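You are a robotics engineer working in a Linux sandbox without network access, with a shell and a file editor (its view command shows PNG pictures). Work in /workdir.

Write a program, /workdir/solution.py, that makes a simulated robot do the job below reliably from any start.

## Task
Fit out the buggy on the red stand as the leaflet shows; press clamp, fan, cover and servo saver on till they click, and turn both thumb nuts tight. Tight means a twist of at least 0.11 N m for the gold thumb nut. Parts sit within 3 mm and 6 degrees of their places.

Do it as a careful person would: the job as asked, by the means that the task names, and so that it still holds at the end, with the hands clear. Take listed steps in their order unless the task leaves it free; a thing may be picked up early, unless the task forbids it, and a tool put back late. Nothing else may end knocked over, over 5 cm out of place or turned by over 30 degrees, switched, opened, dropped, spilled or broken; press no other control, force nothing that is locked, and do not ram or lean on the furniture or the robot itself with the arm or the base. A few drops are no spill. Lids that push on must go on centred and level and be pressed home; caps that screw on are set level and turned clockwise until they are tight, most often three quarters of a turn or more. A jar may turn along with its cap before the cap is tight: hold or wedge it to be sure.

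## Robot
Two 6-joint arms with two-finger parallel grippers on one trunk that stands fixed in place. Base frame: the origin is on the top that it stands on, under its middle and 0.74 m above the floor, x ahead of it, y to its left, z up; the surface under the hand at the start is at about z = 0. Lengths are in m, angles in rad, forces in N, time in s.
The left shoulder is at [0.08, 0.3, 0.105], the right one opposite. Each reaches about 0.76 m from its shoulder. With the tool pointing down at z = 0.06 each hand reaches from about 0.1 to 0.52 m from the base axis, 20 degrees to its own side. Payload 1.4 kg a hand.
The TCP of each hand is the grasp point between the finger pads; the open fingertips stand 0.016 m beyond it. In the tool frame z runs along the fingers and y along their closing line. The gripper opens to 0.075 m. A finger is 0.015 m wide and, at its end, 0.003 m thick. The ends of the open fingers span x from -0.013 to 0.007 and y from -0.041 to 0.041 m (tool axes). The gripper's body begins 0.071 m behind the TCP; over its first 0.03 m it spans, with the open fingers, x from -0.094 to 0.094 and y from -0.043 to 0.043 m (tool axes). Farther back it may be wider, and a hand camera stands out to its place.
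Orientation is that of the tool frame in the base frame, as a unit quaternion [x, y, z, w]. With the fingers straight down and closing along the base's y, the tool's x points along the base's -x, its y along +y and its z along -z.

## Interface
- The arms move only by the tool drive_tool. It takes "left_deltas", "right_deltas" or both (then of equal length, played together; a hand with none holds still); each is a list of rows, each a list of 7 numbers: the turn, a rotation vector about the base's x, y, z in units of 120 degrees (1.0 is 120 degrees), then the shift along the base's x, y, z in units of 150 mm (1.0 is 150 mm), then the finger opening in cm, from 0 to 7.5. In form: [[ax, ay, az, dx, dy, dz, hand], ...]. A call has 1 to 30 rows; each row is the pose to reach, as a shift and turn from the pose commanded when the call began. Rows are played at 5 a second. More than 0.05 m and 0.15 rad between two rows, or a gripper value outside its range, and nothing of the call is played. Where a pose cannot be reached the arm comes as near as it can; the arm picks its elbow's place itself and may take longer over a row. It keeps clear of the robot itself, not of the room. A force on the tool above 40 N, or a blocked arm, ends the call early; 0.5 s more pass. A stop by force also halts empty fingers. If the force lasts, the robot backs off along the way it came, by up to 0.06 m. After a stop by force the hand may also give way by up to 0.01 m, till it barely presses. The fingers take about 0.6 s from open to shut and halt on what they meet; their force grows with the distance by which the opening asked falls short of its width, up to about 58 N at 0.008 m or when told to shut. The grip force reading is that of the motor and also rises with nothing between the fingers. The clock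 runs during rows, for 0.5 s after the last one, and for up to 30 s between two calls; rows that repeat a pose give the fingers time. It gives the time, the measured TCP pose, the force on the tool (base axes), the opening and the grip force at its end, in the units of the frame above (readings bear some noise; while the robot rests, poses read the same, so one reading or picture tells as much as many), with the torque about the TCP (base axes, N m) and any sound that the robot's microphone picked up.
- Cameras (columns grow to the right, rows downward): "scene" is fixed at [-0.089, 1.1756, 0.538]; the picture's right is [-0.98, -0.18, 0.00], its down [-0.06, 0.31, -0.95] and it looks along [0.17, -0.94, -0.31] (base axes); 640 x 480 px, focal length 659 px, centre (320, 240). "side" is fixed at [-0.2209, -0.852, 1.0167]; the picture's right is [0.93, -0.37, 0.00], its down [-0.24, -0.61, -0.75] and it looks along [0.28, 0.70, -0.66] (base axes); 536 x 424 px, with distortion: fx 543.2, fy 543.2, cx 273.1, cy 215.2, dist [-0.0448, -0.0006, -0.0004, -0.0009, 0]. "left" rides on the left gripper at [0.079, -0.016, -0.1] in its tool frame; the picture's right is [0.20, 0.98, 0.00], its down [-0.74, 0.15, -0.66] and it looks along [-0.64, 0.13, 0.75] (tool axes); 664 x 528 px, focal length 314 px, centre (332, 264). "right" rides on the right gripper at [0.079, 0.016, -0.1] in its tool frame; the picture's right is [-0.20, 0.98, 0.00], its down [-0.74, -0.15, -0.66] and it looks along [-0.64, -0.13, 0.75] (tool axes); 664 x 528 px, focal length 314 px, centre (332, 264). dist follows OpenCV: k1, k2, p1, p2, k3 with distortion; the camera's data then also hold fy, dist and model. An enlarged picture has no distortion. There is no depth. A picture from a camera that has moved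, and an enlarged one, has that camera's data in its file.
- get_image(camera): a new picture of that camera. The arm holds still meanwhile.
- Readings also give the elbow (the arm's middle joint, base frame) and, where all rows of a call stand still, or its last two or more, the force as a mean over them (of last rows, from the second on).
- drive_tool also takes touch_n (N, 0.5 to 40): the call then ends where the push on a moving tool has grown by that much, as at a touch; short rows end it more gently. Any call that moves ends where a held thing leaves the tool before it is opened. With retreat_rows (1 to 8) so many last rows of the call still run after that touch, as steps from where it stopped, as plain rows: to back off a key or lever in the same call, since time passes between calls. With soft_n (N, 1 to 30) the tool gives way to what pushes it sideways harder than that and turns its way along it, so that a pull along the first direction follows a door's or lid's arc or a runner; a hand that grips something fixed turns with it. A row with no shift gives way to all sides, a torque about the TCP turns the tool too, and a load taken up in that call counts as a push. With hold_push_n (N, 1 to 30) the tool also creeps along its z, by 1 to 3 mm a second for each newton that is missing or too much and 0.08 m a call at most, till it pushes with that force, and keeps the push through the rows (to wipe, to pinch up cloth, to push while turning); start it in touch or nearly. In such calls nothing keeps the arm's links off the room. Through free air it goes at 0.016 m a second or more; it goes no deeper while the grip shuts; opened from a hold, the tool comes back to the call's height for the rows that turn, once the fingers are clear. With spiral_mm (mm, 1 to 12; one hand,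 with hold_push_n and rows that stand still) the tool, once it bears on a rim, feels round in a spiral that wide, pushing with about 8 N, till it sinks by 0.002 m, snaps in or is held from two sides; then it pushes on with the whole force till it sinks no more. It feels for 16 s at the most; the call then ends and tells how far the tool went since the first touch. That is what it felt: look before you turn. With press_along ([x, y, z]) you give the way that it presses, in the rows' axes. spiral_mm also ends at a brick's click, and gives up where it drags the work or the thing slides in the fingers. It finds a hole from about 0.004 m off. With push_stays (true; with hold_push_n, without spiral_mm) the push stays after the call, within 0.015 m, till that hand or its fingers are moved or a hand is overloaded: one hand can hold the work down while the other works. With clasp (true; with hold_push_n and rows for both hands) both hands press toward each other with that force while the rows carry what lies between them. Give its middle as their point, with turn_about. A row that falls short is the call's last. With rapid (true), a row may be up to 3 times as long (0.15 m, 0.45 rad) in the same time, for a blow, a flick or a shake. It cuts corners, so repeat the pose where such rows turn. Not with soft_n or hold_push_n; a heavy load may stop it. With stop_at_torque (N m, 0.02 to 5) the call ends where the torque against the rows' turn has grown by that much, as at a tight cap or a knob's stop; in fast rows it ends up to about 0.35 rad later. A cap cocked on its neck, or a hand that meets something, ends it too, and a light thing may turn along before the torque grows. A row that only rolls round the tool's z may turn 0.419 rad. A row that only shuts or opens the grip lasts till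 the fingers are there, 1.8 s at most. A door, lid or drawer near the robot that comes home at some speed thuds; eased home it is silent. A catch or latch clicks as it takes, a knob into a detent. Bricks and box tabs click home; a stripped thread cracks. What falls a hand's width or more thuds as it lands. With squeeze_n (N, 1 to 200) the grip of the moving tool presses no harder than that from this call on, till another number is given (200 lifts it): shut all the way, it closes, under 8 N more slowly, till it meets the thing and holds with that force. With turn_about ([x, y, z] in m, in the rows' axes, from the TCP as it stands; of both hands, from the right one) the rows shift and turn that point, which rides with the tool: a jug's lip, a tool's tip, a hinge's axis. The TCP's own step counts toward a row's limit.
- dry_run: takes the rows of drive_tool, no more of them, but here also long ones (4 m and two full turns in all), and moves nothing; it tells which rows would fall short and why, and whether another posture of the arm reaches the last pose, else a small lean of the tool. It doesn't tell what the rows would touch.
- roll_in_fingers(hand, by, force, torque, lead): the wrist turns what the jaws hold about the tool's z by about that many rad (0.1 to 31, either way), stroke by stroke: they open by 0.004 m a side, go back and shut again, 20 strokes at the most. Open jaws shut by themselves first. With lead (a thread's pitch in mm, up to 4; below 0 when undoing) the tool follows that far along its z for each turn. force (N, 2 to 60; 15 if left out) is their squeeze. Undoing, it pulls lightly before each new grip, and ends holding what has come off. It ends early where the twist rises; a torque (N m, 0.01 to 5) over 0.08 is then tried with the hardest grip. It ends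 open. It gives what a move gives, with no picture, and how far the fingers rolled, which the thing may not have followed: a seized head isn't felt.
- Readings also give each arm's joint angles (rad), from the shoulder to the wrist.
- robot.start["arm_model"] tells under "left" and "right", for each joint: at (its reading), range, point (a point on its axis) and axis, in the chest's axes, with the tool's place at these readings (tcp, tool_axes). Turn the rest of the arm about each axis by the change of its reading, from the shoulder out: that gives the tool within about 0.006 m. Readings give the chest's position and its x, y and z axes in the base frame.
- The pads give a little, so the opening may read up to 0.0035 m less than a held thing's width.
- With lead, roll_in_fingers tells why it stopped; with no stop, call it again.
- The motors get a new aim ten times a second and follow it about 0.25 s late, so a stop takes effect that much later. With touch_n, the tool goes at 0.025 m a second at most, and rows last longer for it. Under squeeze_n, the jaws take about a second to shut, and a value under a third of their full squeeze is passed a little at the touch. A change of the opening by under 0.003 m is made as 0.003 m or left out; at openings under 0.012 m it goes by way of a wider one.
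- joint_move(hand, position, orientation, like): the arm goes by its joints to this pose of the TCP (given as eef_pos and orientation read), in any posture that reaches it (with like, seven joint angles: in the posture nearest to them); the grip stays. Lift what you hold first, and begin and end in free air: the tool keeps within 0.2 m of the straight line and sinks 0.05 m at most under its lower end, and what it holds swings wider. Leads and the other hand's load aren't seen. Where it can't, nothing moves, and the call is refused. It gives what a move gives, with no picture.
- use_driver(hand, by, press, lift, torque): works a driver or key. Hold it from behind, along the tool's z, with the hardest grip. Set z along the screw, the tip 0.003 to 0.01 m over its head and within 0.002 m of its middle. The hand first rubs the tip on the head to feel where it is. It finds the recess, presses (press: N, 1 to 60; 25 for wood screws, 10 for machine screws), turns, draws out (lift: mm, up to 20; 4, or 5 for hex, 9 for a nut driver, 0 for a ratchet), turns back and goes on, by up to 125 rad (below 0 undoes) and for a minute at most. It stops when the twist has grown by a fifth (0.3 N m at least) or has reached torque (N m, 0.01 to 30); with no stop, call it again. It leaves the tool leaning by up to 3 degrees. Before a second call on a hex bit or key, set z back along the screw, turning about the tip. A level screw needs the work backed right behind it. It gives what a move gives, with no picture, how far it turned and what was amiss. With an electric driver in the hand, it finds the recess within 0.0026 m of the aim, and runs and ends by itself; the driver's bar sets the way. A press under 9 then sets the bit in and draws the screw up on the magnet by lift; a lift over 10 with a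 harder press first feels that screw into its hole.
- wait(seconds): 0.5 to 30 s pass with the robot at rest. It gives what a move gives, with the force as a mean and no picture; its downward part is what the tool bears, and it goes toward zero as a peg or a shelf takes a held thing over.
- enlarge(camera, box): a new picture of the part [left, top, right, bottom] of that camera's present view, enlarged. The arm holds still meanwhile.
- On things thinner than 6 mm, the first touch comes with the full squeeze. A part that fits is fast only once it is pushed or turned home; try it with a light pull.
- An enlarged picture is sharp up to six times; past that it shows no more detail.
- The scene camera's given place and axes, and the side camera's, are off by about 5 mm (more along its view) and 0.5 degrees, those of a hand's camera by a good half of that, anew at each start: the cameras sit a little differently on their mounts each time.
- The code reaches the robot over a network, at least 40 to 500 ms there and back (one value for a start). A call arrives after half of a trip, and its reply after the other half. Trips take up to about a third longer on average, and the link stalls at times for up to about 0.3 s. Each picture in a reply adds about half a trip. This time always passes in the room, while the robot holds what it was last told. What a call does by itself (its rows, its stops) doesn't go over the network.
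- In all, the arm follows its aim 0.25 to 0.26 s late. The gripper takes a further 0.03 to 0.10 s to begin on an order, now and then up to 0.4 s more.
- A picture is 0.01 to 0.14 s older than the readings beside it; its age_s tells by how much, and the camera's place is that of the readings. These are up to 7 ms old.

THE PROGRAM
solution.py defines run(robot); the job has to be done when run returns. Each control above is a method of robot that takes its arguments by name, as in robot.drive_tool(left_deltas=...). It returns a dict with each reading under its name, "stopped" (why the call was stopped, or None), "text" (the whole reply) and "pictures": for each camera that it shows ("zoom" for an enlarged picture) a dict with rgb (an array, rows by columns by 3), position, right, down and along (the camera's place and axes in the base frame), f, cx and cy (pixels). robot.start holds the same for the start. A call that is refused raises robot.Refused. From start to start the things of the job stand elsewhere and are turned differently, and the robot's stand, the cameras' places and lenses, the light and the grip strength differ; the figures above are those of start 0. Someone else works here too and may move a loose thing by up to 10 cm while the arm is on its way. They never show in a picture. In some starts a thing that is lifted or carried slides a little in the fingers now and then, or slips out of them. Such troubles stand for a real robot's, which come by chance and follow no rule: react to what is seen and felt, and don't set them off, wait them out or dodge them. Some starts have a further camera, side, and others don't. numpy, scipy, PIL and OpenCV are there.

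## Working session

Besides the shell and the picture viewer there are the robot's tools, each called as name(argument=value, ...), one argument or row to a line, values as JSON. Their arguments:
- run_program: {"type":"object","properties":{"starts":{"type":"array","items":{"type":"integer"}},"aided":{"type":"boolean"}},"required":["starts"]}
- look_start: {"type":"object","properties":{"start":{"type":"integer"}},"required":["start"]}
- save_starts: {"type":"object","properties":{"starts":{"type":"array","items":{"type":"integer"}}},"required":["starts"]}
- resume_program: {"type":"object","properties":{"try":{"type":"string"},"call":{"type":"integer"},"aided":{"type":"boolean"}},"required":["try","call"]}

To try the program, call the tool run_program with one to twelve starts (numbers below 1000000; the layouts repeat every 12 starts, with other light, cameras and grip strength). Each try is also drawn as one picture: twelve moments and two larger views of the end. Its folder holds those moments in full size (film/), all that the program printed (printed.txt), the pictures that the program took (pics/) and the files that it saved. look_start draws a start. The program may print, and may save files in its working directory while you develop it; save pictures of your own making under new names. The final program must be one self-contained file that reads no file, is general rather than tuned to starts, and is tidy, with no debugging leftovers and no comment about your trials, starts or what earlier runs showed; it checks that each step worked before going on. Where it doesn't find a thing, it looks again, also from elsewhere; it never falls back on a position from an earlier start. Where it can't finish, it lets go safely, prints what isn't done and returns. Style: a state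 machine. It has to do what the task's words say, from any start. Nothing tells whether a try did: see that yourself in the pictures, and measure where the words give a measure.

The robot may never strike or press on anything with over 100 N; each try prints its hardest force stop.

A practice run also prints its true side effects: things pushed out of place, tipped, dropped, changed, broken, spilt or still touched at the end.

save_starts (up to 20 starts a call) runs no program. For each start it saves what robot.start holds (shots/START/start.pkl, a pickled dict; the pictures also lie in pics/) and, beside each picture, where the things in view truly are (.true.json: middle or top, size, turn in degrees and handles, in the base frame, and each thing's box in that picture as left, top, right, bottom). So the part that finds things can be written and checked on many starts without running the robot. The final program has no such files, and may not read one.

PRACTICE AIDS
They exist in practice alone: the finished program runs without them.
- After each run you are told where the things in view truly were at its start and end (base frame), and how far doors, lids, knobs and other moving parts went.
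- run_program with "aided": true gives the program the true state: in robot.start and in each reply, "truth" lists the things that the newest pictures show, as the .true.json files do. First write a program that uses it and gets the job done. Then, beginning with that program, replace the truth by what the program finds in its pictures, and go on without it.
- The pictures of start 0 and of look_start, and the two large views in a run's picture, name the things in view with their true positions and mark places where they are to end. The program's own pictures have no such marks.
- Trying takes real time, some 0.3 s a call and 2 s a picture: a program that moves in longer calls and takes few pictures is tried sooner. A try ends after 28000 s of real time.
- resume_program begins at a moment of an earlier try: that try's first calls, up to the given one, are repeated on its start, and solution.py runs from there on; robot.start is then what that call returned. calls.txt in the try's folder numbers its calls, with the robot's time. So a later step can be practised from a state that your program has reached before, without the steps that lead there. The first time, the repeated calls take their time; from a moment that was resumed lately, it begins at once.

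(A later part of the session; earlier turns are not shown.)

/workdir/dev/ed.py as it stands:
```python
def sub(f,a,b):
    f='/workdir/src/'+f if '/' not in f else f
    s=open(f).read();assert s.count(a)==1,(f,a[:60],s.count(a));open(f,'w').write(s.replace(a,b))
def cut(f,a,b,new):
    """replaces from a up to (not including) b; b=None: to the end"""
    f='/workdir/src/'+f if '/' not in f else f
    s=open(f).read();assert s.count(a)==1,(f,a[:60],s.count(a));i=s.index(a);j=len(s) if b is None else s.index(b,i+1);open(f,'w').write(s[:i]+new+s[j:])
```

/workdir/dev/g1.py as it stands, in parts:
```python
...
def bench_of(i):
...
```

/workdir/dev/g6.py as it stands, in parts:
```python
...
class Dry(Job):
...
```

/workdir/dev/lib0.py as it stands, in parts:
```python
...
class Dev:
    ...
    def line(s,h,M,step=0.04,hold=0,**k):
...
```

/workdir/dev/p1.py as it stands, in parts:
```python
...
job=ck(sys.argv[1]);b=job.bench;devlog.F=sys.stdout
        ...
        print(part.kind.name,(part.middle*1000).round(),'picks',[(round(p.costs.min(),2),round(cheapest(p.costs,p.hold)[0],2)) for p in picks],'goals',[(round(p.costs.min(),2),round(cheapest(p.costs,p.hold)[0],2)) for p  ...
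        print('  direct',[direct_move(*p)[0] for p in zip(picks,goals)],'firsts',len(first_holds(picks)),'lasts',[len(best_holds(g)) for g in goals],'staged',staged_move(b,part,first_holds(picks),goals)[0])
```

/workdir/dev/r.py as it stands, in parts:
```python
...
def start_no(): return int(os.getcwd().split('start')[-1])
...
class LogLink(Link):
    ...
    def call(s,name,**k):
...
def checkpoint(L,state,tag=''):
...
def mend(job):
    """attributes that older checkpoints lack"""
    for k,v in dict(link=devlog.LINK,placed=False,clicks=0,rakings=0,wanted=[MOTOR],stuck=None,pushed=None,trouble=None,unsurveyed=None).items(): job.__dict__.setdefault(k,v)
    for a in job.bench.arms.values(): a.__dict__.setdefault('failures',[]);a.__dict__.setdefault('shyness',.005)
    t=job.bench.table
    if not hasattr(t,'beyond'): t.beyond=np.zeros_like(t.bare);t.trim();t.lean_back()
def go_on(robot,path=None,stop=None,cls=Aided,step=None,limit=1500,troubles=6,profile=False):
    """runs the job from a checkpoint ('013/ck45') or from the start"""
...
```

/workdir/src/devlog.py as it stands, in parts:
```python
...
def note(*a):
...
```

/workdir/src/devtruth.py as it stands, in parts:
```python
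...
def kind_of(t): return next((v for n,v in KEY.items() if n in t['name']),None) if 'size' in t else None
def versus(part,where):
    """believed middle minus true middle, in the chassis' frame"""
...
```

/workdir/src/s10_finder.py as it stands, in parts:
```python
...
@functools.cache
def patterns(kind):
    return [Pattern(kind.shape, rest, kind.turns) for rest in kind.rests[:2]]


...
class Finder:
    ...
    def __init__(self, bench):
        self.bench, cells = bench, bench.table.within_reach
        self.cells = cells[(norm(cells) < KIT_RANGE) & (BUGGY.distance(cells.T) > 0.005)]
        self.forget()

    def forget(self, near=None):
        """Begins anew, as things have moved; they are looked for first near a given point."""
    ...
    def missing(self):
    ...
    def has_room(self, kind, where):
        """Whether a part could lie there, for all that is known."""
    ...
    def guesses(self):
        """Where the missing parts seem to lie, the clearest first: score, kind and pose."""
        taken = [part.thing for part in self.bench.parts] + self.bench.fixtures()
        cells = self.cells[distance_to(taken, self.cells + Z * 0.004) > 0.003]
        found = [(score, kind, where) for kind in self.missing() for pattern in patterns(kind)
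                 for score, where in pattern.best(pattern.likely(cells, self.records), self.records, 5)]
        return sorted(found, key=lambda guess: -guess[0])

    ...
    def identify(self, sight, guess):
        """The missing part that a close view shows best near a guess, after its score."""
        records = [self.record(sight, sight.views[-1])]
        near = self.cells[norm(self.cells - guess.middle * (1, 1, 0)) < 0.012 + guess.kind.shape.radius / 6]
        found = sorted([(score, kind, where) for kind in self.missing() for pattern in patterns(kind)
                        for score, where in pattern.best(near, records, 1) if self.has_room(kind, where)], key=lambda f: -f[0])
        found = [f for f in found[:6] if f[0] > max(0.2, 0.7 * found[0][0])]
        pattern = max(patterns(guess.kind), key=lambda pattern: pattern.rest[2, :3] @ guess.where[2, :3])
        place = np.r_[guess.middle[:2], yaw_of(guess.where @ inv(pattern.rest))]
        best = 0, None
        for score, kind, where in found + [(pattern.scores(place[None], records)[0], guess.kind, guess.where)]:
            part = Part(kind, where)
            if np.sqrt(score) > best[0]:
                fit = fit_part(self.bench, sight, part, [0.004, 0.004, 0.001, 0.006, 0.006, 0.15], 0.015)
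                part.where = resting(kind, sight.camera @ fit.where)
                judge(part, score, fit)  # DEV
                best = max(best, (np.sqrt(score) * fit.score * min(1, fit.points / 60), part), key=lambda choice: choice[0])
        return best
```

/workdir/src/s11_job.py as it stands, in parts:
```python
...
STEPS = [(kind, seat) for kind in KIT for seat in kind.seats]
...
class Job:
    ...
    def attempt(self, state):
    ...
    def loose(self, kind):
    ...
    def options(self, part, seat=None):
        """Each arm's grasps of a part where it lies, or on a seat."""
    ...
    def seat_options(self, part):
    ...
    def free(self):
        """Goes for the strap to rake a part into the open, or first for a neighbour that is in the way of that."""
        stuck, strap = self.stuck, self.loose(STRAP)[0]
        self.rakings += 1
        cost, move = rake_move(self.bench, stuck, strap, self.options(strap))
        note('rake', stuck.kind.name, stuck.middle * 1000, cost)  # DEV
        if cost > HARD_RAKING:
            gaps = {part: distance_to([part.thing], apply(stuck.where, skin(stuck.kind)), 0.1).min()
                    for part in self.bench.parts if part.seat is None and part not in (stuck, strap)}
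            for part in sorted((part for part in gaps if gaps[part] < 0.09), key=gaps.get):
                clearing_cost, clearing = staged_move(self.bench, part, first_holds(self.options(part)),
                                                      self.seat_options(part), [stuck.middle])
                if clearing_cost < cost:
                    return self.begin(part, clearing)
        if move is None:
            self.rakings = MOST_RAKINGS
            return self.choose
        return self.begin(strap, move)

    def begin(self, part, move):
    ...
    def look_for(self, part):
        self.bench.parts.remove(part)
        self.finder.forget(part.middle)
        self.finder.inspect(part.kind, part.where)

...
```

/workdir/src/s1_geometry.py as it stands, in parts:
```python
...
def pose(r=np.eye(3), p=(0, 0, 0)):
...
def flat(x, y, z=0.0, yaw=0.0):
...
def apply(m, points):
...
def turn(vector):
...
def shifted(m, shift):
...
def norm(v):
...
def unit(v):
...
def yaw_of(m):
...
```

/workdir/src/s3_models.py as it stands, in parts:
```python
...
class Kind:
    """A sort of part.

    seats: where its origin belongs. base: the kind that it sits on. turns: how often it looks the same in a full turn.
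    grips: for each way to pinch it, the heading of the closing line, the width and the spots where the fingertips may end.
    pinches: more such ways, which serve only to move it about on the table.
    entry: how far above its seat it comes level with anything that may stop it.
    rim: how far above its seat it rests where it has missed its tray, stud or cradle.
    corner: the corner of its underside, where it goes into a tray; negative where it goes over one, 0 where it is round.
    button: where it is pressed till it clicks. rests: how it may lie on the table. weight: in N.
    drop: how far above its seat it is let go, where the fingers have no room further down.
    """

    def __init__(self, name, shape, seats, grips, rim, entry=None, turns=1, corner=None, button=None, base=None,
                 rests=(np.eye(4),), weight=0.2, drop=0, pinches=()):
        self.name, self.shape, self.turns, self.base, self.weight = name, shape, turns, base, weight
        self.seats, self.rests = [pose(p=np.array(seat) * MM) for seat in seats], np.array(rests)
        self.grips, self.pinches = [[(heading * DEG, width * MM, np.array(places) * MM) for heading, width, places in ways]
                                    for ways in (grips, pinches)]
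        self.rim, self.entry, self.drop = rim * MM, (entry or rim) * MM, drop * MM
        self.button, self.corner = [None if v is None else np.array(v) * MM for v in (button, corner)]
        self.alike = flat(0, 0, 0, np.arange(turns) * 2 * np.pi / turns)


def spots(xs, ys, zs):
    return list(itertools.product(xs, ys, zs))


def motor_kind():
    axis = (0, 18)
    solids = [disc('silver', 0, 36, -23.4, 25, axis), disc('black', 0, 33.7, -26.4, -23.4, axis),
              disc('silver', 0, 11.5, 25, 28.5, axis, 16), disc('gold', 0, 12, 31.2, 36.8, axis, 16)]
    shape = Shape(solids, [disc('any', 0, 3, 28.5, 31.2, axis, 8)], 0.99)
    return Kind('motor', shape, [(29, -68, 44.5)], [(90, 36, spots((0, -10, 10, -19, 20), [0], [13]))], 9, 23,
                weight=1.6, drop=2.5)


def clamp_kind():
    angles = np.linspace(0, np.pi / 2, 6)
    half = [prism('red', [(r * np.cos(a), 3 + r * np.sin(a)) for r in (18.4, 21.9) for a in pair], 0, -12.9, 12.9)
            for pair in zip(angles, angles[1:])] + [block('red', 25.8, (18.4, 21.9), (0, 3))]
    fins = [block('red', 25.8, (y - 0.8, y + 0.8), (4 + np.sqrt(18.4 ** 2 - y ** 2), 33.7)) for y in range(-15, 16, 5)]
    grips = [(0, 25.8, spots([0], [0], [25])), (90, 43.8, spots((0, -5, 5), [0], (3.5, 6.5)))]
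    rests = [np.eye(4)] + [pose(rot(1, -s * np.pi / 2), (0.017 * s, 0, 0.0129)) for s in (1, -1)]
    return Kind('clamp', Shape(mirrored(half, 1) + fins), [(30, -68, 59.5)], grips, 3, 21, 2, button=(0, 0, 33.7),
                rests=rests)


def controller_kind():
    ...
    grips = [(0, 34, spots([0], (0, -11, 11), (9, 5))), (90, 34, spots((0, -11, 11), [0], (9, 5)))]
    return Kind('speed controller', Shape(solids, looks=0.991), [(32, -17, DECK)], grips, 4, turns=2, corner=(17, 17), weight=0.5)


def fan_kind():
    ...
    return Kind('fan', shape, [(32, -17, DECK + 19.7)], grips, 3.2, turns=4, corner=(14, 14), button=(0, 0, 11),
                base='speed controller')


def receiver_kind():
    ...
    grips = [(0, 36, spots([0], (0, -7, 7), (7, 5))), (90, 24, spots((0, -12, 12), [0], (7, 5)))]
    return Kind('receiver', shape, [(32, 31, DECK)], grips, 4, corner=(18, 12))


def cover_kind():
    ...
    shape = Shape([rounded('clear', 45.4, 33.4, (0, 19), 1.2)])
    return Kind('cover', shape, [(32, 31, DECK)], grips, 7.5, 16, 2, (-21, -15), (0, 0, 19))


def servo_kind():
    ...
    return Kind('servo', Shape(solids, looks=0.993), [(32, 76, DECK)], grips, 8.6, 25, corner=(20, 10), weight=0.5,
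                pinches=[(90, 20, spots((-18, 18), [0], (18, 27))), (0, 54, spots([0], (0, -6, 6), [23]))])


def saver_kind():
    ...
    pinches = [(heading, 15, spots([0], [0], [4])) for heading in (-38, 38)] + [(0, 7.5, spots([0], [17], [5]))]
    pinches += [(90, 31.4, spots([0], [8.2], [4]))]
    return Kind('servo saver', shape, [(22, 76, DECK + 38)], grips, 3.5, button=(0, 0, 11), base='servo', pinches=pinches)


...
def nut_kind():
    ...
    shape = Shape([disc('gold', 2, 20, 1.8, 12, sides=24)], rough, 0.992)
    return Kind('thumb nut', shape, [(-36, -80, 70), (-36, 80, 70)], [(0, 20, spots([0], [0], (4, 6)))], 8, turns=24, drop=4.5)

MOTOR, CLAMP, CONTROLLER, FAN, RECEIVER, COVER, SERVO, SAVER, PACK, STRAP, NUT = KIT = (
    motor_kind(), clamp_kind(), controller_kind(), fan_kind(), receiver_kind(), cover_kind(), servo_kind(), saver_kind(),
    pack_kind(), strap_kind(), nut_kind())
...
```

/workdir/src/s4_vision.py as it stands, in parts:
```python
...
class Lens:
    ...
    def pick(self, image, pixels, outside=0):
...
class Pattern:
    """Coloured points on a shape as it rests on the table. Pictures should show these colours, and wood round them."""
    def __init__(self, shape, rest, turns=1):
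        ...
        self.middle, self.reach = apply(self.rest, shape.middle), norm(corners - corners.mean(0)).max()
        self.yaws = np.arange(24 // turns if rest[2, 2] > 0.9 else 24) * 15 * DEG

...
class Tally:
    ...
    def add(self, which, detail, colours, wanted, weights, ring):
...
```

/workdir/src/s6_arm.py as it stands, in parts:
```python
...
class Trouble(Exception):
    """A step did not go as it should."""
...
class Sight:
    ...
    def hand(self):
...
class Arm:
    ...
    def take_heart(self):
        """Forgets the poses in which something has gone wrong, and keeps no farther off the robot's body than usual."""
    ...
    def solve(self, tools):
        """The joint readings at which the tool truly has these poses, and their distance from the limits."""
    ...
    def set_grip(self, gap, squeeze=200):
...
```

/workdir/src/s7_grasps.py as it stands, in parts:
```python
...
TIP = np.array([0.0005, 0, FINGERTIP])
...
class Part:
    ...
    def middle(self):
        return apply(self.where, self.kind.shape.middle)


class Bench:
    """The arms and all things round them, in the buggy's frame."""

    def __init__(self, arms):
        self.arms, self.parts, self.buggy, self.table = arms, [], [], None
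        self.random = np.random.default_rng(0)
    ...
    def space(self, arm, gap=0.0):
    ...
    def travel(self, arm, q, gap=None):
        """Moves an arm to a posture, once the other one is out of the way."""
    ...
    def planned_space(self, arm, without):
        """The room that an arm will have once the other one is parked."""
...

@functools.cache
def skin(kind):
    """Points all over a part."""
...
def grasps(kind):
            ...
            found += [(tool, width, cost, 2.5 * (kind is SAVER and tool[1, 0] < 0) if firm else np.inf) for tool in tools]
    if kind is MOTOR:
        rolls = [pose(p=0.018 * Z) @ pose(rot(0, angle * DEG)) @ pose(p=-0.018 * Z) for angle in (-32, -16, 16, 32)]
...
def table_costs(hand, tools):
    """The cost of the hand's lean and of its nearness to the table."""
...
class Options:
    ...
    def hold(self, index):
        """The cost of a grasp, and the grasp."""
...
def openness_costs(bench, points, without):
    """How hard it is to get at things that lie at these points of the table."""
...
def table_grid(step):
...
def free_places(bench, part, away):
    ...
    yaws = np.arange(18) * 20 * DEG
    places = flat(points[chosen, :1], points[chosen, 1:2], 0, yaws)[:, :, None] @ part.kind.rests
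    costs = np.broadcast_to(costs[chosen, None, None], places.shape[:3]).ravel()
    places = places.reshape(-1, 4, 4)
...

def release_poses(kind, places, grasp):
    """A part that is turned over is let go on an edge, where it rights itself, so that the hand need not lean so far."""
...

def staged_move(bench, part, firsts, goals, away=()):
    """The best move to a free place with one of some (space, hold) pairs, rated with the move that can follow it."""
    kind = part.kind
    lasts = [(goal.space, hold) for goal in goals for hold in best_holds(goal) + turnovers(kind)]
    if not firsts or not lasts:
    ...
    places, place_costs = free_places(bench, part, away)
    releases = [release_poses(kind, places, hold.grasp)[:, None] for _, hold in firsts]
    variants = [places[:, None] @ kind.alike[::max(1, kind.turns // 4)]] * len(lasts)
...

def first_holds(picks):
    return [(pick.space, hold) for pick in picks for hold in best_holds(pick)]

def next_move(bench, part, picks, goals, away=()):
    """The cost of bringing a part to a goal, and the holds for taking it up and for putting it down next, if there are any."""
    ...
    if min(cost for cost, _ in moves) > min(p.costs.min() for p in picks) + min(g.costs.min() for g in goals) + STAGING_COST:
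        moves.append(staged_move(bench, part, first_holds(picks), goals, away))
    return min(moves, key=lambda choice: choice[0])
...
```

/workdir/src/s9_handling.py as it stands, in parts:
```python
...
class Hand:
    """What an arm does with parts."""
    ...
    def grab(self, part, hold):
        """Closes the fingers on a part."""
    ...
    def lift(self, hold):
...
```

```bash
cd /workdir; cp -r src bak/src_before_tumble; python - <<'E'
import sys;sys.path.insert(0,'dev')
from ed import *
m='s3_models.py'
sub(m,'''    button: where it is pressed till it clicks. rests: how it may lie on the table. weight: in N.
''','''    button: where it is pressed till it clicks. weight: in N.
    sides: which of its directions may point down when it has fallen over.
''')
sub(m,"rests=(np.eye(4),), weight=0.2","sides=(), weight=0.2")
sub(m,'''        self.seats, self.rests = [pose(p=np.array(seat) * MM) for seat in seats], np.array(rests)
''','''        self.seats = [pose(p=np.array(seat) * MM) for seat in seats]
        self.rests = np.array([np.eye(4)] + [lying_on(shape, unit(np.array(side))) for side in sides])
''')
sub(m,'''def spots(xs, ys, zs):''','''def lying_on(shape, side):
    r = turn(unit(np.cross(Z, side) + 1e-9 * X) * np.arccos(-side[2]))
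    return pose(r, np.r_[-r[:2] @ shape.middle, -(shape.corners @ r[2]).min()])


def spots(xs, ys, zs):''')
sub(m,"                weight=1.6, drop=2.5)","                weight=1.6, drop=2.5, sides=[-X])")
sub(m,'''    rests = [np.eye(4)] + [pose(rot(1, -s * np.pi / 2), (0.017 * s, 0, 0.0129)) for s in (1, -1)]
''','')
sub(m,"                rests=rests)","                sides=[-X, X, Z, Y + 0.21 * Z, -Y + 0.21 * Z])")
sub(m,"grips, 4, turns=2, corner=(17, 17), weight=0.5)","grips, 4, turns=2, corner=(17, 17),\n                weight=0.5, sides=[Z, X, -X, Y, -Y])")
sub(m,"base='speed controller')","base='speed controller', sides=[Z, Y, -Y])")
sub(m,"grips, 4, corner=(18, 12))","grips, 4, corner=(18, 12), sides=[Z, X, -X, Y, -Y])")
sub(m,"(-21, -15), (0, 0, 19))","(-21, -15), (0, 0, 19), sides=[Z, X, -X, Y, -Y])")
sub(m,"(0, 54, spots([0], (0, -6, 6), [23]))])","(0, 54, spots([0], (0, -6, 6), [23]))],\n                sides=[Y, -Y, X - 0.28 * Z, -X - 0.28 * Z, Z + 0.27 * X])")
sub(m,"    pinches += [(90, 31.4, spots([0], [8.2], [4]))]\n","    pinches += [(90, 31.4, spots([0], [8.2], [z])) for z in (4, 10.5)]\n")
sub(m,"base='servo', pinches=pinches)","base='servo', pinches=pinches,\n                sides=[X + 0.18 * Y, -X + 0.18 * Y, Z - 0.24 * Y])")
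sub(m,"8, turns=24, drop=4.5)","8, turns=24, drop=4.5,\n                sides=[Z, Y, -Y])")
g='s7_grasps.py'
sub(g,'''        return apply(self.where, self.kind.shape.middle)

''','''        return apply(self.where, self.kind.shape.middle)

    @property
    def rests(self):
        """The ways in which it may be laid down: none of them farther from upright than it is."""
        return self.kind.rests[self.kind.rests[:, 2, 2] > min(self.where[2, 2] - 0.15, 0.9)]

''')
cut(g,'''@functools.cache
def grasps(kind):''','''    if kind is MOTOR:''','''def pinch_poses(kind, heading, place, tilts):
    """The tool's poses in a part's frame, with the fingertips at a place and the hand tilted about their closing line."""
    spins = np.array([0, np.pi] if kind.turns == 1 else [0])
    r = rot(2, np.pi / 2 - heading + spins)[:, None] @ DOWN @ rot(1, tilts)
    return pose(r, place - r @ TIP + Z * 0.0055 * np.abs(np.sin(tilts))[:, None] * (kind is STRAP)).reshape(-1, 4, 4)


@functools.cache
def grasps(kind):
    """All ways to hold a kind of part, its symmetry aside: the tool's poses in its frame, the widths, the costs, and the
    further costs of seating it that way. The saver's arm is best seen where it points to the camera's side."""
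    found = []
    for number, (heading, width, places) in enumerate(kind.grips + kind.pinches):
        firm = number < len(kind.grips)
        for rank, place in enumerate(places):
            most = 180 if rank == 0 and len(kind.rests) > 1 else 138 if kind is CLAMP else 48
            cost = 0.25 * (rank > 0) + min((norm(place[:2]) / 0.02) ** 2, 1 + norm(place[:2]) / 0.03) + (not firm)
            found += [(tool, width, cost, 2.5 * (kind is SAVER and tool[1, 0] < 0) if firm else np.inf)
                      for tool in pinch_poses(kind, heading, place, np.arange(-most, most + 1, 6) * DEG)]
''')
sub(g,"[:, :, None] @ part.kind.rests\n","[:, :, None] @ part.rests\n")
cut(g,'def release_poses(','def staged_move(','''def release_poses(part, places, grasp):
    """A part that is turned over is let go on an edge, where it rights itself, so that the hand need not lean so far."""
    if len(part.rests) == 1:
        return places
    tools, corners = places @ grasp, part.kind.shape.corners
    lean, lying = np.arctan2(-tools[..., 2, 0], -tools[..., 2, 2]), apply(places, corners)
    width = np.ptp(lying @ np.cross(tools[..., :3, 1], Z)[..., None], axis=(-1, -2))
    most = np.minimum(0.5 * np.arctan2(width, np.ptp(lying[..., 2], axis=-1)), 25 * DEG)
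    tipped = tools @ pose(rot(1, np.sign(lean) * np.clip(np.abs(lean) - 25 * DEG, 0, most))) @ inv(grasp)
    return shifted(tipped, -Z * apply(tipped, corners)[..., 2].min(-1, keepdims=True))


def best_holds(part, options, count=4):
    """Some of the cheapest grasps that also serve on the open table, for each way that the part may be laid there."""
    tools, found = grasps(options.kind)[0], {}
    for rest in part.rests:
        costs = options.costs + table_costs(options.space.arm.hand, release_poses(part, rest, tools) @ tools)
        usable = (index for index in np.argsort(costs)[:4 * count] if np.isfinite(costs[index]) and options.hold(index)[1])
        found.update({index: options.hold(index)[1] for index in itertools.islice(usable, count)})
    return list(found.values())


def turnovers(part):
    """The slanting grasps with which a part can be set upright, rated with the moves that are then still to come."""
    ways = part.kind.grips + part.kind.pinches if len(part.rests) > 1 else []
    return [types.SimpleNamespace(grasp=tool, width=width, cost=10) for heading, width, places in ways
            for tool in pinch_poses(part.kind, heading, places[0], np.array([-54, 54]) * DEG)]


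''')
sub(g,"best_holds(goal) + turnovers(kind)]","best_holds(part, goal) + turnovers(part)]")
sub(g,"release_poses(kind, places, hold.grasp)","release_poses(part, places, hold.grasp)")
sub(g,'''def first_holds(picks):
    return [(pick.space, hold) for pick in picks for hold in best_holds(pick)]''','''def first_holds(part, picks):
    return [(pick.space, hold) for pick in picks for hold in best_holds(part, pick)]''')
sub(g,"first_holds(picks), goals, away","first_holds(part, picks), goals, away")
sub('s11_job.py',"first_holds(self.options(part))","first_holds(part, self.options(part))")
f='s10_finder.py'
sub(f,'''def patterns(kind):
    return [Pattern(kind.shape, rest, kind.turns) for rest in kind.rests[:2]]''','''def patterns(kind, fallen):
    """One pattern for each way that a part can lie. Unless it has fallen it is upright; only the clamp may also be on its end."""
    rests = kind.rests if fallen else kind.rests[:1 + (kind is CLAMP)]
    return [Pattern(kind.shape, rest, kind.turns) for k, rest in enumerate(rests)
            if not ((rest @ kind.alike)[:, 2, :3] @ rests[:k, 2, :3].T > 0.99).any()]''')
sub(f,'''        self.forget()

    def forget''','''        self.fallen = set()
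        self.forget()

    def patterns(self, kind):
        return patterns(kind, kind in self.fallen)

    def forget''')
sub(f,"for pattern in patterns(kind)\n                 for score","for pattern in self.patterns(kind)\n                 for score")
cut(f,'''        near = self.cells[norm(self.cells - guess.middle''','''        best = 0, None''','''        fallen = guess.kind in self.fallen
        near = self.cells[norm(self.cells - guess.middle * (1, 1, 0)) < 0.012 + guess.kind.shape.radius / 6 + 0.02 * fallen]
        found = sorted([(score, kind, where) for kind in self.missing() for pattern in self.patterns(kind)
                        for score, where in pattern.best(near, records, 1) if self.has_room(kind, where)], key=lambda f: -f[0])
        found = [f for f in found[:14 if fallen else 6] if f[0] > max(0.2, 0.7 * found[0][0])]
        pattern = max(self.patterns(guess.kind), key=lambda pattern: pattern.rest[2, :3] @ guess.where[2, :3])
        place = np.r_[guess.middle[:2], yaw_of(guess.where @ inv(pattern.rest))]
''')
sub(f,'''                best = max(best, (np.sqrt(score) * fit.score * min(1, fit.points / 60), part), key=lambda choice: choice[0])''','''                proof = np.sqrt(score) * fit.score * min(1, fit.points / 60) * (0.92 if fallen and where[2, 2] < 0.9 else 1)
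                best = max(best, (proof, part), key=lambda choice: choice[0])''')
sub('s4_vision.py',"24 // turns if rest[2, 2] > 0.9 else 24","24 // turns if abs(rest[2, 2]) > 0.99 else 24")
sub('s11_job.py','''        self.finder.forget(part.middle)
''','''        self.finder.fallen.add(part.kind)
        self.finder.forget(part.middle)
''')
sub('/workdir/dev/r.py',"    t=job.bench.table\n","    if getattr(job,'finder',None): job.finder.__dict__.setdefault('fallen',set())\n    t=job.bench.table\n")
sub('/workdir/dev/p1.py',"len(first_holds(picks)),'lasts',[len(best_holds(g)) for g in goals],'staged',staged_move(b,part,first_holds(picks),goals)[0]","len(first_holds(part,picks)),'staged',staged_move(b,part,first_holds(part,picks),goals)[0]")
E
cat src/devtruth.py; cat > dev/h5.py <<'E'
"""offline: every kind in every rest on the open table -> moves till seated"""
from g6 import *
b0=bench_of(int(sys.argv[1]))
for k in [k for k in KIT if len(k.rests)>1][int(sys.argv[2])::2]:
  for pat in patterns(k,True)[1:]:
    b=bench_of(int(sys.argv[1]));step=[s[0] for s in STEPS].index(k)
    for kk,seat in STEPS[:step]: p=next(p for p in b.parts if p.kind is kk and p.seat is None);p.where=p.seat=seat
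    p=next(p for p in b.parts if p.kind is k);g=table_grid(.025);c=openness_costs(b,g,p);r=np.random.default_rng(step+int(pat.rest[2,0]*5+9))
    p.where=flat(*g[r.choice(np.nonzero(c<2)[0]),:2],0,r.uniform(0,6.28))@pat.rest
    j=Dry.__new__(Dry);j.bench=b;j.step=step;j.setbacks=j.rakings=0;j.pushed=None;j.t=time.time();j.finder=types.SimpleNamespace(missing=lambda:[])
    print(k.name,(-pat.rest[2,:3]).round(2)+0,(p.middle*1000).round());st=j.choose
    for n in range(16):
        st=j.attempt(st)
        if j.step>step: break
    else: print('  LOOP')
E
(python dev/h5.py 0 0 > /tmp/a.txt 2>&1 & python dev/h5.py 0 1 > /tmp/b.txt 2>&1; wait); cat /tmp/a.txt /tmp/b.txt
```

```text
"""truth from aided runs, for the development log only"""
from s7_grasps import *
import devlog
KEY={'silver':MOTOR,'clamp':CLAMP,'orange':CONTROLLER,'fan':FAN,'purple':RECEIVER,'clear':COVER,'banded':SERVO,'saver':SAVER,'pack':PACK,'strap':STRAP,'gold':NUT}
MID={MOTOR:(4.6,0,18),CLAMP:(0,0,17),CONTROLLER:(0,0,11.5),FAN:(0,0,5.5),RECEIVER:(0,0,8),COVER:(0,0,9.5),SERVO:(0,0,21),SAVER:(0,8.5,6),PACK:(0,0,12),STRAP:(0,0,7),NUT:(0,0,6)}
def kind_of(t): return next((v for n,v in KEY.items() if n in t['name']),None) if 'size' in t else None
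def versus(part,where):
    """believed middle minus true middle, in the chassis' frame"""
    L=devlog.LINK
    if not L or not getattr(L,'truth',None): return
    m=apply(where,np.array(MID[part.kind])*MM);O=inv(L.chassis)
    c=[(apply(O,t['centre']),t) for t in L.truth if kind_of(t) is part.kind]
    if c:
        p,t=min(c,key=lambda x:norm(x[0]-m));yaw=t['yaw']+(0 if part.kind is MOTOR else 90)-yaw_of(L.chassis)/DEG
        note('   truth',part.kind.name,'at',p*1000,'yaw',wrap(yaw,360.),'tilt',t.get('tilt'),'| error',(m-p)*1000,wrap(yaw_of(where)/DEG-yaw,360/part.kind.turns))
def nut_truth(arc):
    L=devlog.LINK
    if not L or not getattr(L,'truth',None): return ''
    c=[(apply(inv(L.chassis),t['centre']),t) for t in L.truth if kind_of(t) is NUT]
    if not c: return ''
    p,t=min(c,key=lambda x:norm(x[0]-arc[0][:3,3]));return f"truth {(p*1000).round()} yaw {t['yaw']} tilt {t.get('tilt')}"
def judge(part,score,fit):
    """a candidate against all the truth seen so far"""
    L=devlog.LINK
    if not L or not getattr(L,'seen',None): return note('   cand',part.kind.name,score,fit.score,fit.points)
    from x import true_parts
    T=[w for k,w in true_parts(list(L.seen.values()),L.start) if k is part.kind];s='FALSE'
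    for w in T:
        d=apply(part.where,part.kind.shape.middle)-apply(w,part.kind.shape.middle);a=min(apart(part.where@v,w)[1] for v in part.kind.alike)/DEG
        if norm(d)<.02: s=('TRUE' if a<12 or part.kind is NUT else 'TURNED')+' '+devlog.fmt(d[:2]*1000)+' %.0f'%a
    note('   cand',part.kind.name.replace(' ','_'),score,fit.score,fit.points,s)
motor [-1.  0.  0.] [ 175. -235.   31.]
  move motor r 0.1/0>0.2/0 [ 150. -210.] 5s
  move motor r 1.1/30>1.5/35 [-307. -183.] 5s
speed controller [0. 0. 1.] [ 100. -260.   11.]
  move speed c r 1.6/36>1.7/37 [-253. -159.] 7s
  move speed c r 1.1/30>1.5/35 [-253. -161.] 13s
speed controller [1. 0. 0.] [175. -60.  17.]
  move speed c l 1.1/30>1.5/35 [173. 268.] 11s
speed controller [0. 1. 0.] [ 100. -260.   17.]
  move speed c r 1.6/36>1.0/29 [-296. -184.] 10s
receiver [0. 0. 1.] [200. 290.   8.]
  move receive l 1.6/36>2.1/42 [125. 292.] 5s
  move receive l 1.1/30>1.5/35 [148. 294.] 5s
receiver [1. 0. 0.] [150. 140.  18.]
  move receive l 0.0/0>0.0/0 [150.  40.] 4s
  move receive l 0.8/24>2.2/41 [151.  44.] 6s
receiver [-1.  0.  0.] [200. 290.  18.]
  move receive l 0.4/18>2.7/47 [173. 292.] 5s
receiver [0. 1. 0.] [200. 290.  12.]
  move receive l 0.0/0>0.0/0 [175. 290.] 4s
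  move receive l 1.1/30>1.5/35 [173. 294.] 6s
receiver [ 0. -1.  0.] [200. 290.  12.]
  move receive l 1.2/30>1.5/35 [125. 294.] 7s
servo [0. 1. 0.] [-25. 315.  10.]
  move servo l 2.1/30>3.7/47 [147. 290.] 5s
servo [ 0. -1.  0.] [-25. 315.  10.]
  move servo l 1.0/0>1.0/0 [150. 290.] 3s
  move servo l 2.6/36>3.1/41 [149. 293.] 5s
servo [ 0.96  0.   -0.27] [175. 215.  24.]
  move servo l 0.5/20>1.0/29 [171. 265.] 5s
servo [-0.96  0.   -0.27] [-175.   65.   24.]
  move servo l 0.5/20>1.0/29 [-179.   66.] 6s
servo [0.26 0.   0.97] [150. 290.  18.]
  move servo l 2.3/33>2.5/35 [150. 294.] 4s
  move servo l 3.2/42>3.0/35 [199. 287.] 5s
thumb nut [0. 0. 1.] [-250.   65.    6.]
  move thumb n l 1.6/36>1.8/38 [-278.   89.] 7s
  move thumb n l 1.1/30>1.5/35 [-204.   66.] 11s
thumb nut [0. 1. 0.] [-250.   65.   10.]
  move thumb n l 8.7/38>2.1/41 [-203.   66.] 8s
clamp [-1.  0.  0.] [  0. 315.  13.]
  move clamp l 1.6/36>1.6/35 [-150.   40.] 7s
clamp [0. 0. 1.] [200. 240.  17.]
  move clamp l 0.6/18>2.7/47 [174. 285.] 8s
  move clamp l 1.1/30>2.1/41 [-150.  -11.] 6s
clamp [0.   0.98 0.21] [200. 240.  19.]
  move clamp l 1.6/36>2.0/41 [172. 297.] 7s
fan [0. 0. 1.] [150.  40.   6.]
  move fan l 1.8/36>2.3/43 [125. 292.] 7s
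  move fan l 1.1/30>1.5/35 [150. 295.] 10s
fan [0. 1. 0.] [150.  40.  14.]
  move fan l 1.1/30>1.5/35 [175. 270.] 10s
cover [0. 0. 1.] [ 175. -260.   10.]
  move cover r 1.1/30>3.9/45 [-252. -160.] 6s
  move cover r 1.1/30>1.5/35 [-253. -161.] 11s
cover [1. 0. 0.] [125. -60.  23.]
  move cover l 0.7/24>2.0/41 [149. 268.] 8s
cover [0. 1. 0.] [ 175. -260.   17.]
  move cover r 1.1/30>1.5/35 [-253. -161.] 6s
servo saver [0.98 0.18 0.  ] [ 200. -260.    6.]
  TROUBLE there is no way to take the servo saver
servo saver [-0.98  0.18  0.  ] [125. 290.   6.]
  TROUBLE there is no way to take the servo saver
servo saver [ 0.   -0.23  0.97] [175.  40.   6.]
  TROUBLE there is no way to take the servo saver
```

```bash
cd /workdir; python - <<'E'
import sys;sys.path.insert(0,'dev')
from ed import *
m='s3_models.py'
sub(m,"    pinches += [(90, 31.4, spots([0], [8.2], [z])) for z in (4, 10.5)]\n","    pinches += [(90, 31.4, spots([0], [8.2], [4]))] + [(90 + 10 * s, 31.6, spots([1.3 * s], [8.7], [7])) for s in (-1, 1)]\n")
sub(m,"sides=[X + 0.18 * Y, -X + 0.18 * Y, Z - 0.24 * Y])","sides=[X + 0.18 * Y, -X + 0.18 * Y, Z - 0.24 * Y, -Y])")
sub('/workdir/dev/h5.py',"for k in [k for k in KIT if len(k.rests)>1][int(sys.argv[2])::2]:","for k in eval(sys.argv[2]):")
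E
(python dev/h5.py 0 "[SAVER]" > /tmp/a.txt 2>&1 & python dev/h5.py 4 "[SAVER,NUT]" > /tmp/b.txt 2>&1; wait); cat /tmp/a.txt /tmp/b.txt
```

```text
servo saver [0.98 0.18 0.  ] [ 200. -260.    6.]
  move servo s r 2.8/36>2.9/33 [-151.   48.] 6s
servo saver [-0.98  0.18  0.  ] [125. 290.   6.]
  move servo s l 1.2/0>1.2/0 [125. 265.] 4s
  move servo s l 2.8/36>2.5/33 [117. 264.] 5s
servo saver [ 0.   -0.23  0.97] [175.  40.   6.]
  move servo s l 1.0/29>1.4/34 [125. 266.] 4s
  move servo s l 1.1/30>1.5/35 [125. 275.] 5s
servo saver [ 0. -1.  0.] [175.  40.  16.]
  move servo s l 0.7/24>2.2/41 [147. 224.] 6s
servo saver [0.98 0.18 0.  ] [ 100. -210.    6.]
  move servo s r 3.0/36>2.9/33 [-151.   48.] 5s
servo saver [-0.98  0.18  0.  ] [-25. 290.   6.]
  move servo s l 2.8/36>2.5/33 [ -8. 287.] 5s
servo saver [ 0.   -0.23  0.97] [175.  40.   6.]
  move servo s l 0.6/23>1.9/40 [125. 241.] 5s
  move servo s l 1.1/30>1.5/35 [122. 249.] 5s
servo saver [ 0. -1.  0.] [175.  40.  16.]
  move servo s l 1.6/31>2.2/41 [122. 249.] 5s
thumb nut [0. 0. 1.] [175.  15.   6.]
  move thumb n l 1.6/36>1.8/38 [125. 243.] 7s
  move thumb n l 1.1/30>1.5/35 [125. 244.] 10s
thumb nut [0. 1. 0.] [175.  15.  10.]
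  move thumb n l 1.0/28>2.2/41 [-153.   17.] 9s
```

```bash
cd /workdir; cat > dev/tum.py <<'E'
"""practice: parts are let fall askew on purpose, and have to be set upright again"""
from r import *
class Tumbler(Aided):
    marks=();todo=None;kinds=None;active=None;count=0
    def choose(s):
        if s.todo is None:
            s.todo=list(s.kinds or [k for k in KIT if len(k.rests)>1]);s.rnd=np.random.default_rng(start_no())
            if not s.kinds: s.rnd.shuffle(s.todo);s.todo=s.todo[:s.many]
            checkpoint(devlog.LINK,(s.__dict__,'choose'),'tumble')
        if s.active:
            s.count+=1
            if not s.loose(s.active) or s.active in s.finder.missing(): return s.search if s.rounds<4 else s.next
            p=s.loose(s.active)[-1];note('BELIEF',p.kind.name,-p.where[2,:3],p.middle*1000);versus(p,p.where)
            if s.count>6: note('RESULT stuck',p.kind.name);return s.next
            if p.where[2,2]>.9:
                s.look_for(p);note('RESULT',p.kind.name,'after',s.count,[(t['centre'],t.get('tilt')) for t in devlog.LINK.truth if kind_of(t) is p.kind]);return s.next
            move=next_move(s.bench,p,s.options(p),s.seat_options(p))[1]
            if move is None or move[1].seated: note('RESULT no move / direct',move);return s.next
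            return s.begin(p,move)
        return s.next
    def next(s):
        s.active=None;s.count=s.setbacks=s.rounds=0
        for a in s.bench.arms.values(): a.take_heart()
        if not s.todo: return None
        k=s.todo.pop(0)
        if not s.loose(k): return s.next
        b=s.bench;p=s.loose(k)[-1];s.wanted=[k];s.step=[x[0] for x in STEPS].index(k);tools=grasps(k)[0];g=table_grid(.025);g=g[openness_costs(b,g,p)<.3]
        lean=np.arccos(np.clip(-(p.where@tools)[:,2,2],-1,1))/DEG;want=s.rnd.choice([0,36])
        c=sorted([(o.costs[i]+abs(lean[i]-want)/8+s.rnd.random(),n,i,o) for n,o in enumerate(s.options(p)) for i in np.nonzero(o.costs<5)[0]],key=lambda x:x[0])
        for _,_,i,o in c[:8]:
            h=o.hold(i)[1]
            if not h or h.cost>6: continue
            a=h.arm;sp=b.planned_space(a,p);sp.gap=min(OPEN,h.width+.014);l=np.arctan2(-h.tool[2,0],-h.tool[2,2]);n=600
            to=(-np.sign(l) if abs(l)>.2 else s.rnd.choice([-1,1],n))*s.rnd.uniform(60,85,n)*DEG
            T=pose(rot(2,s.rnd.uniform(0,6.3,n))@h.tool[:3,:3]@rot(1,l-to),g[s.rnd.integers(len(g),size=n)]+Z*s.rnd.uniform(.04,.09,(n,1)))
            q,m=a.solve(T);ok=np.nonzero((m>.1)&(sp.all(q)>.015))[0]
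            if len(ok):
                j=ok[T[ok,2,3].argmin()];s.part,s.holds,s.hand,s.active=p,(h,h),Hand(b,a),k
                s.hand.grab(p,h);s.hand.lift(h);b.travel(a,q[j]);note('SPILL',k.name,'turned',np.arccos(s.hand.where[2,2])/DEG,'from',s.hand.where[:3,3]*1000)
                a.set_grip(sp.gap);devlog.LINK.call('wait',seconds=1.5);s.holds=(types.SimpleNamespace(width=1,gap=sp.gap),h);raise Trouble('spilt')
        note('RESULT cannot spill',k.name);return s.next
def tumble(robot,path=None,kinds=None,many=4,limit=1500):
    Tumbler.kinds=kinds;Tumbler.many=many;go_on(robot,path,cls=Tumbler,limit=limit,troubles=40)
E
cat > solution.py <<'E'
import sys;sys.path.insert(0,'/workdir/dev')
from tum import *
def run(robot): tumble(robot,'040_start63/ck109',[NUT,COVER,FAN,SERVO],limit=700)
E
```

```text
(no output)
```

resume_program(
  try="040_start63",
  call=109,
  aided=true,
)

```text
start 63: the program ran to its end; ended at 713 s after 133 calls; force stops 0; side effects: none; picture: runs/041_start63/film.png
truly, at the start (base frame, m): silver buggy motor middle [0.49, 0.076, 0.018], turned -179.0 degrees; orange speed controller middle [0.362, 0.163, 0.012], turned -133.0 degrees; purple receiver middle [0.412, 0.23, 0.008], turned -97.0 degrees; red banded servo middle [0.209, 0.221, 0.021], turned -179.0 degrees; long stick pack middle [0.348, -0.134, 0.012], turned 48.0 degrees; blue battery strap middle [0.199, -0.113, 0.007], turned 98.0 degrees; red finned motor clamp middle [0.606, -0.146, 0.013], turned 64.0 degrees; black cooling fan middle [0.482, 0.179, 0.006], turned -144.0 degrees; clear receiver cover middle [0.111, 0.157, 0.01], turned 55.0 degrees; white servo saver middle [0.146, 0.067, 0.006], turned 165.0 degrees; gold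 thumb nut middle [0.423, 0.015, 0.006], turned 0.0 degrees; gold thumb nut middle [0.463, -0.11, 0.006], turned -52.0 degrees; boxed shocks middle [0.342, -0.32, 0.011], turned -90.0 degrees; club address label middle [0.5, -0.358, 0.075], turned -90.0 degrees; front right buggy wheel middle [0.407, 0.175, 0.062], turned to -0.0 degrees (shut 0.0, open 360.0); boxed bearings middle [0.392, -0.398, 0.012], turned -90.0 degrees
truly, at the end (base frame, m): silver buggy motor middle [0.49, 0.076, 0.018], turned -179.0 degrees; orange speed controller middle [0.362, 0.163, 0.012], turned -133.0 degrees; purple receiver middle [0.412, 0.23, 0.008], turned -97.0 degrees; red banded servo middle [0.07, 0.085, 0.021], turned 89.0 degrees; long stick pack middle [0.348, -0.134, 0.012], turned 48.0 degrees; blue battery strap middle [0.199, -0.113, 0.007], turned 98.0 degrees; red finned motor clamp middle [0.606, -0.146, 0.013], turned 64.0 degrees; black cooling fan middle [0.441, 0.111, 0.006], turned -140.0 degrees; clear receiver cover middle [0.065, -0.037, 0.01], turned -134.0 degrees; white servo saver middle [0.146, 0.067, 0.006], turned 165.0 degrees; gold thumb nut middle [0.423, 0.015, 0.006], turned 0.0 degrees; gold thumb nut middle [-0.002, 0.14, 0.006], turned 141.0 degrees; front left buggy wheel middle [0.233, 0.175, 0.062], turned to -0.0 degrees (shut 0.0, open 360.0); rear left buggy wheel middle [0.233, -0.085, 0.062], turned to -0.0 degrees (shut 0.0, open 360.0); buggy chassis middle [0.32, 0.054, 0.076], turned -90.0 degrees; front right buggy wheel middle [0.407, 0.175, 0.062], turned to -0.0 degrees (shut 0.0, open 360.0)
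truly, parts that move: front right buggy wheel turns from 0 (shut) to 360 (open) degrees: -0 at the start, -0 to -0 on the way, -0 at the end; front left buggy wheel turns from 0 (shut) to 360 (open) degrees: -0 at the start, -0 to -0 on the way, -0 at the end; rear right buggy wheel turns from 0 (shut) to 360 (open) degrees: -0 at the start, -0 to -0 on the way, -0 at the end; rear left buggy wheel turns from 0 (shut) to 360 (open) degrees: -0 at the start, -0 to -0 on the way, -0 at the end; brown spares carton left bottom flap turns from 90 (shut) to 0 (open) degrees: 0 at the start, 0 to 0 on the way, 0 at the end; brown spares carton front bottom flap turns from 90 (shut) to 0 (open) degrees: 0 at the start, 0 to 0 on the way, 0 at the end; brown spares carton left wall turns from 90 (shut) to 0 (open) degrees: 2 at the start, 2 to 2 on the way, 2 at the end
```

```bash
cd /workdir; grep -v "buggy \|part \|cand \|lifted\|grip " runs/041_start63/out.txt | cut -c1-170 | head -70; ls runs/041_start63/pics | wc -l
```

```text
110 0s CHECKPOINT tumble
112 7s    truth thumb nut at [143.0 -155.0 6.0] yaw 38.0 tilt 0 | error [0.28 0.76 0] -4.8
122 21s SPILL thumb nut turned 60.8 from [-316.0 93.4 62.8]
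124 22s TROUBLE spilt
128 30s identified 0.9 thumb nut
128 30s BELIEF thumb nut [-0 -0 -1] [-319.4 95.9 6.0]
128 30s    truth thumb nut at [-322.0 95.0 6.0] yaw -129.0 tilt 0 | error [2.57 0.9 0] -6.6
131 36s identified 0.89 thumb nut
131 36s RESULT thumb nut after 1 [([0.423, 0.015, 0.006], 0), ([-0.002, 0.14, 0.006], 0)]
133 40s    truth cover at [-209.0 112.0 10.0] yaw 145.0 tilt 0 | error [-0.46 -0.24 -0.14] 0.38
141 52s SPILL cover turned 96.9 from [-236.2 -116.8 82.2]
143 53s TROUBLE spilt
147 67s identified 0.73 cover
147 67s BELIEF cover [-0 -0 -1] [-254.4 -82.0 9.5]
147 67s    truth cover at [-255.0 -82.0 10.0] yaw -44.0 tilt 0 | error [0.57 0.02 -0.5] 0.23
150 78s identified 0.58 cover
150 78s RESULT cover after 1 [([0.065, -0.037, 0.01], 0)]
153 84s TROUBLE the fan is not where it was
157 87s identified 0 None
157 87s guess fan 0.53 [93.3 159.4]
160 93s identified 0.17 fan
160 93s missing ['fan']
160 94s explore 2691.6 8070.9
163 100s explore 1042.9 5924.8
166 106s explore 817.7 5068.1
169 110s guess fan 0.78 [121.5 65.9]
172 120s identified 0.73 fan
172 120s missing []
172 120s BELIEF fan [-0 -0 -1] [121.4 65.7 5.6]
172 120s    truth fan at [121.0 66.0 6.0] yaw -50.0 tilt 0 | error [0.42 -0.35 -0.5] 0.08
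175 128s identified 0.72 fan
175 128s RESULT fan after 2 [([0.441, 0.111, 0.006], 0)]
178 133s    truth servo at [-111.0 176.0 21.0] yaw -89.0 tilt 0 | error [0.35 -1.34 -0.86] -0.26
185 141s SPILL servo turned 61.1 from [-61.5 213.0 49.6]
187 142s TROUBLE spilt
191 148s identified 0.12 servo
191 149s missing ['servo']
191 149s explore 3824.3 9137.2
193 154s explore 1438.3 5574.3
196 158s explore 588.6 4276.1
199 166s guess servo 0.39 [-91.1 282.9]
202 172s identified 0.62 servo
202 172s missing []
202 172s BELIEF servo [0.26 -0 0.97] [-90.4 281.0 18.0]
202 172s    truth servo at [-90.0 281.0 18.0] yaw 106.0 tilt 165 | error [-0.48 0.14 -0.47] -179.6
202 176s MOVE servo left 1.32 32.9 > 1.75 37.9 [-272.5 48.2 28.7] 0 tip [0 0 18.0] w 20.0
204 180s    truth servo at [-90.0 281.0 18.0] yaw 106.0 tilt 165 | error [-0.36 -2.25 -1.49] -179.5
212 192s load servo 0.8 345 [1.42 -0.01 -1.22] [0.68 -0.75 0.34]
217 195s put down [1.77 -0.72 -0.93 -0.11 -1.16 -0.48] [-0.8 0.2 2.6]
220 197s BELIEF servo [0.96 -0 -0.27] [-251.5 40.3 24.3]
220 197s    truth servo at [-253.0 45.0 25.0] yaw -20.0 tilt 75 | error [1.93 -4.9 -0.56] -0.37
220 201s MOVE servo right 0.5 20.4 > 1.02 29.0 [-237.1 40.0 7.9] 0 tip [0 0 18.0] w 20.0
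224 207s    truth servo at [-253.0 45.0 25.0] yaw -20.0 tilt 75 | error [0.74 -0.87 -2] -4.4
230 214s load servo 0.84 396 [1.17 0.32 -1.22] [-1.13 1.5 0.41]
236 218s put down [0.9 0.46 -0.08 0.15 -0.12 0.06] [-0.1 1.7 4.8]
239 220s BELIEF servo [-0 -0 -1] [-244.9 40.4 20.5]
239 220s    truth servo at [-250.0 40.0 21.0] yaw 179.0 tilt 0 | error [5.1 0.41 0] 0.99
242 224s identified 0.63 servo
242 224s RESULT servo after 4 [([0.07, 0.085, 0.021], 0)]
242 224s END cpu 85.3 step 6
72
```

```bash
cd /workdir; python - <<'E'
import sys;sys.path.insert(0,'dev')
from ed import *
t='/workdir/dev/tum.py'
sub(t,"s.todo=s.todo[:s.many]","s.todo=[NUT,COVER]+[k for k in s.todo if k not in (NUT,COVER)][:s.many]")
sub(t,"want=s.rnd.choice([0,36])","want=42")
sub(t,"s.rnd.uniform(60,85,n)","s.rnd.uniform(-8,8,n)*DEG+s.rnd.uniform(62,90)*np.ones(n)")
E
sed -i 's/s.rnd.uniform(-8,8,n)\*DEG+s.rnd.uniform(62,90)\*np.ones(n)\*DEG/(s.rnd.uniform(-8,8,n)+s.rnd.uniform(62,90))*DEG/' dev/tum.py; grep -n "to=" dev/tum.py
cat > solution.py <<'E'
import sys;sys.path.insert(0,'/workdir/dev')
from tum import *
def run(robot): tumble(robot,many=4,limit=1500)
E
```

```text
34:            to=(-np.sign(l) if abs(l)>.2 else s.rnd.choice([-1,1],n))*(s.rnd.uniform(-8,8,n)+s.rnd.uniform(62,90))*DEG
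```

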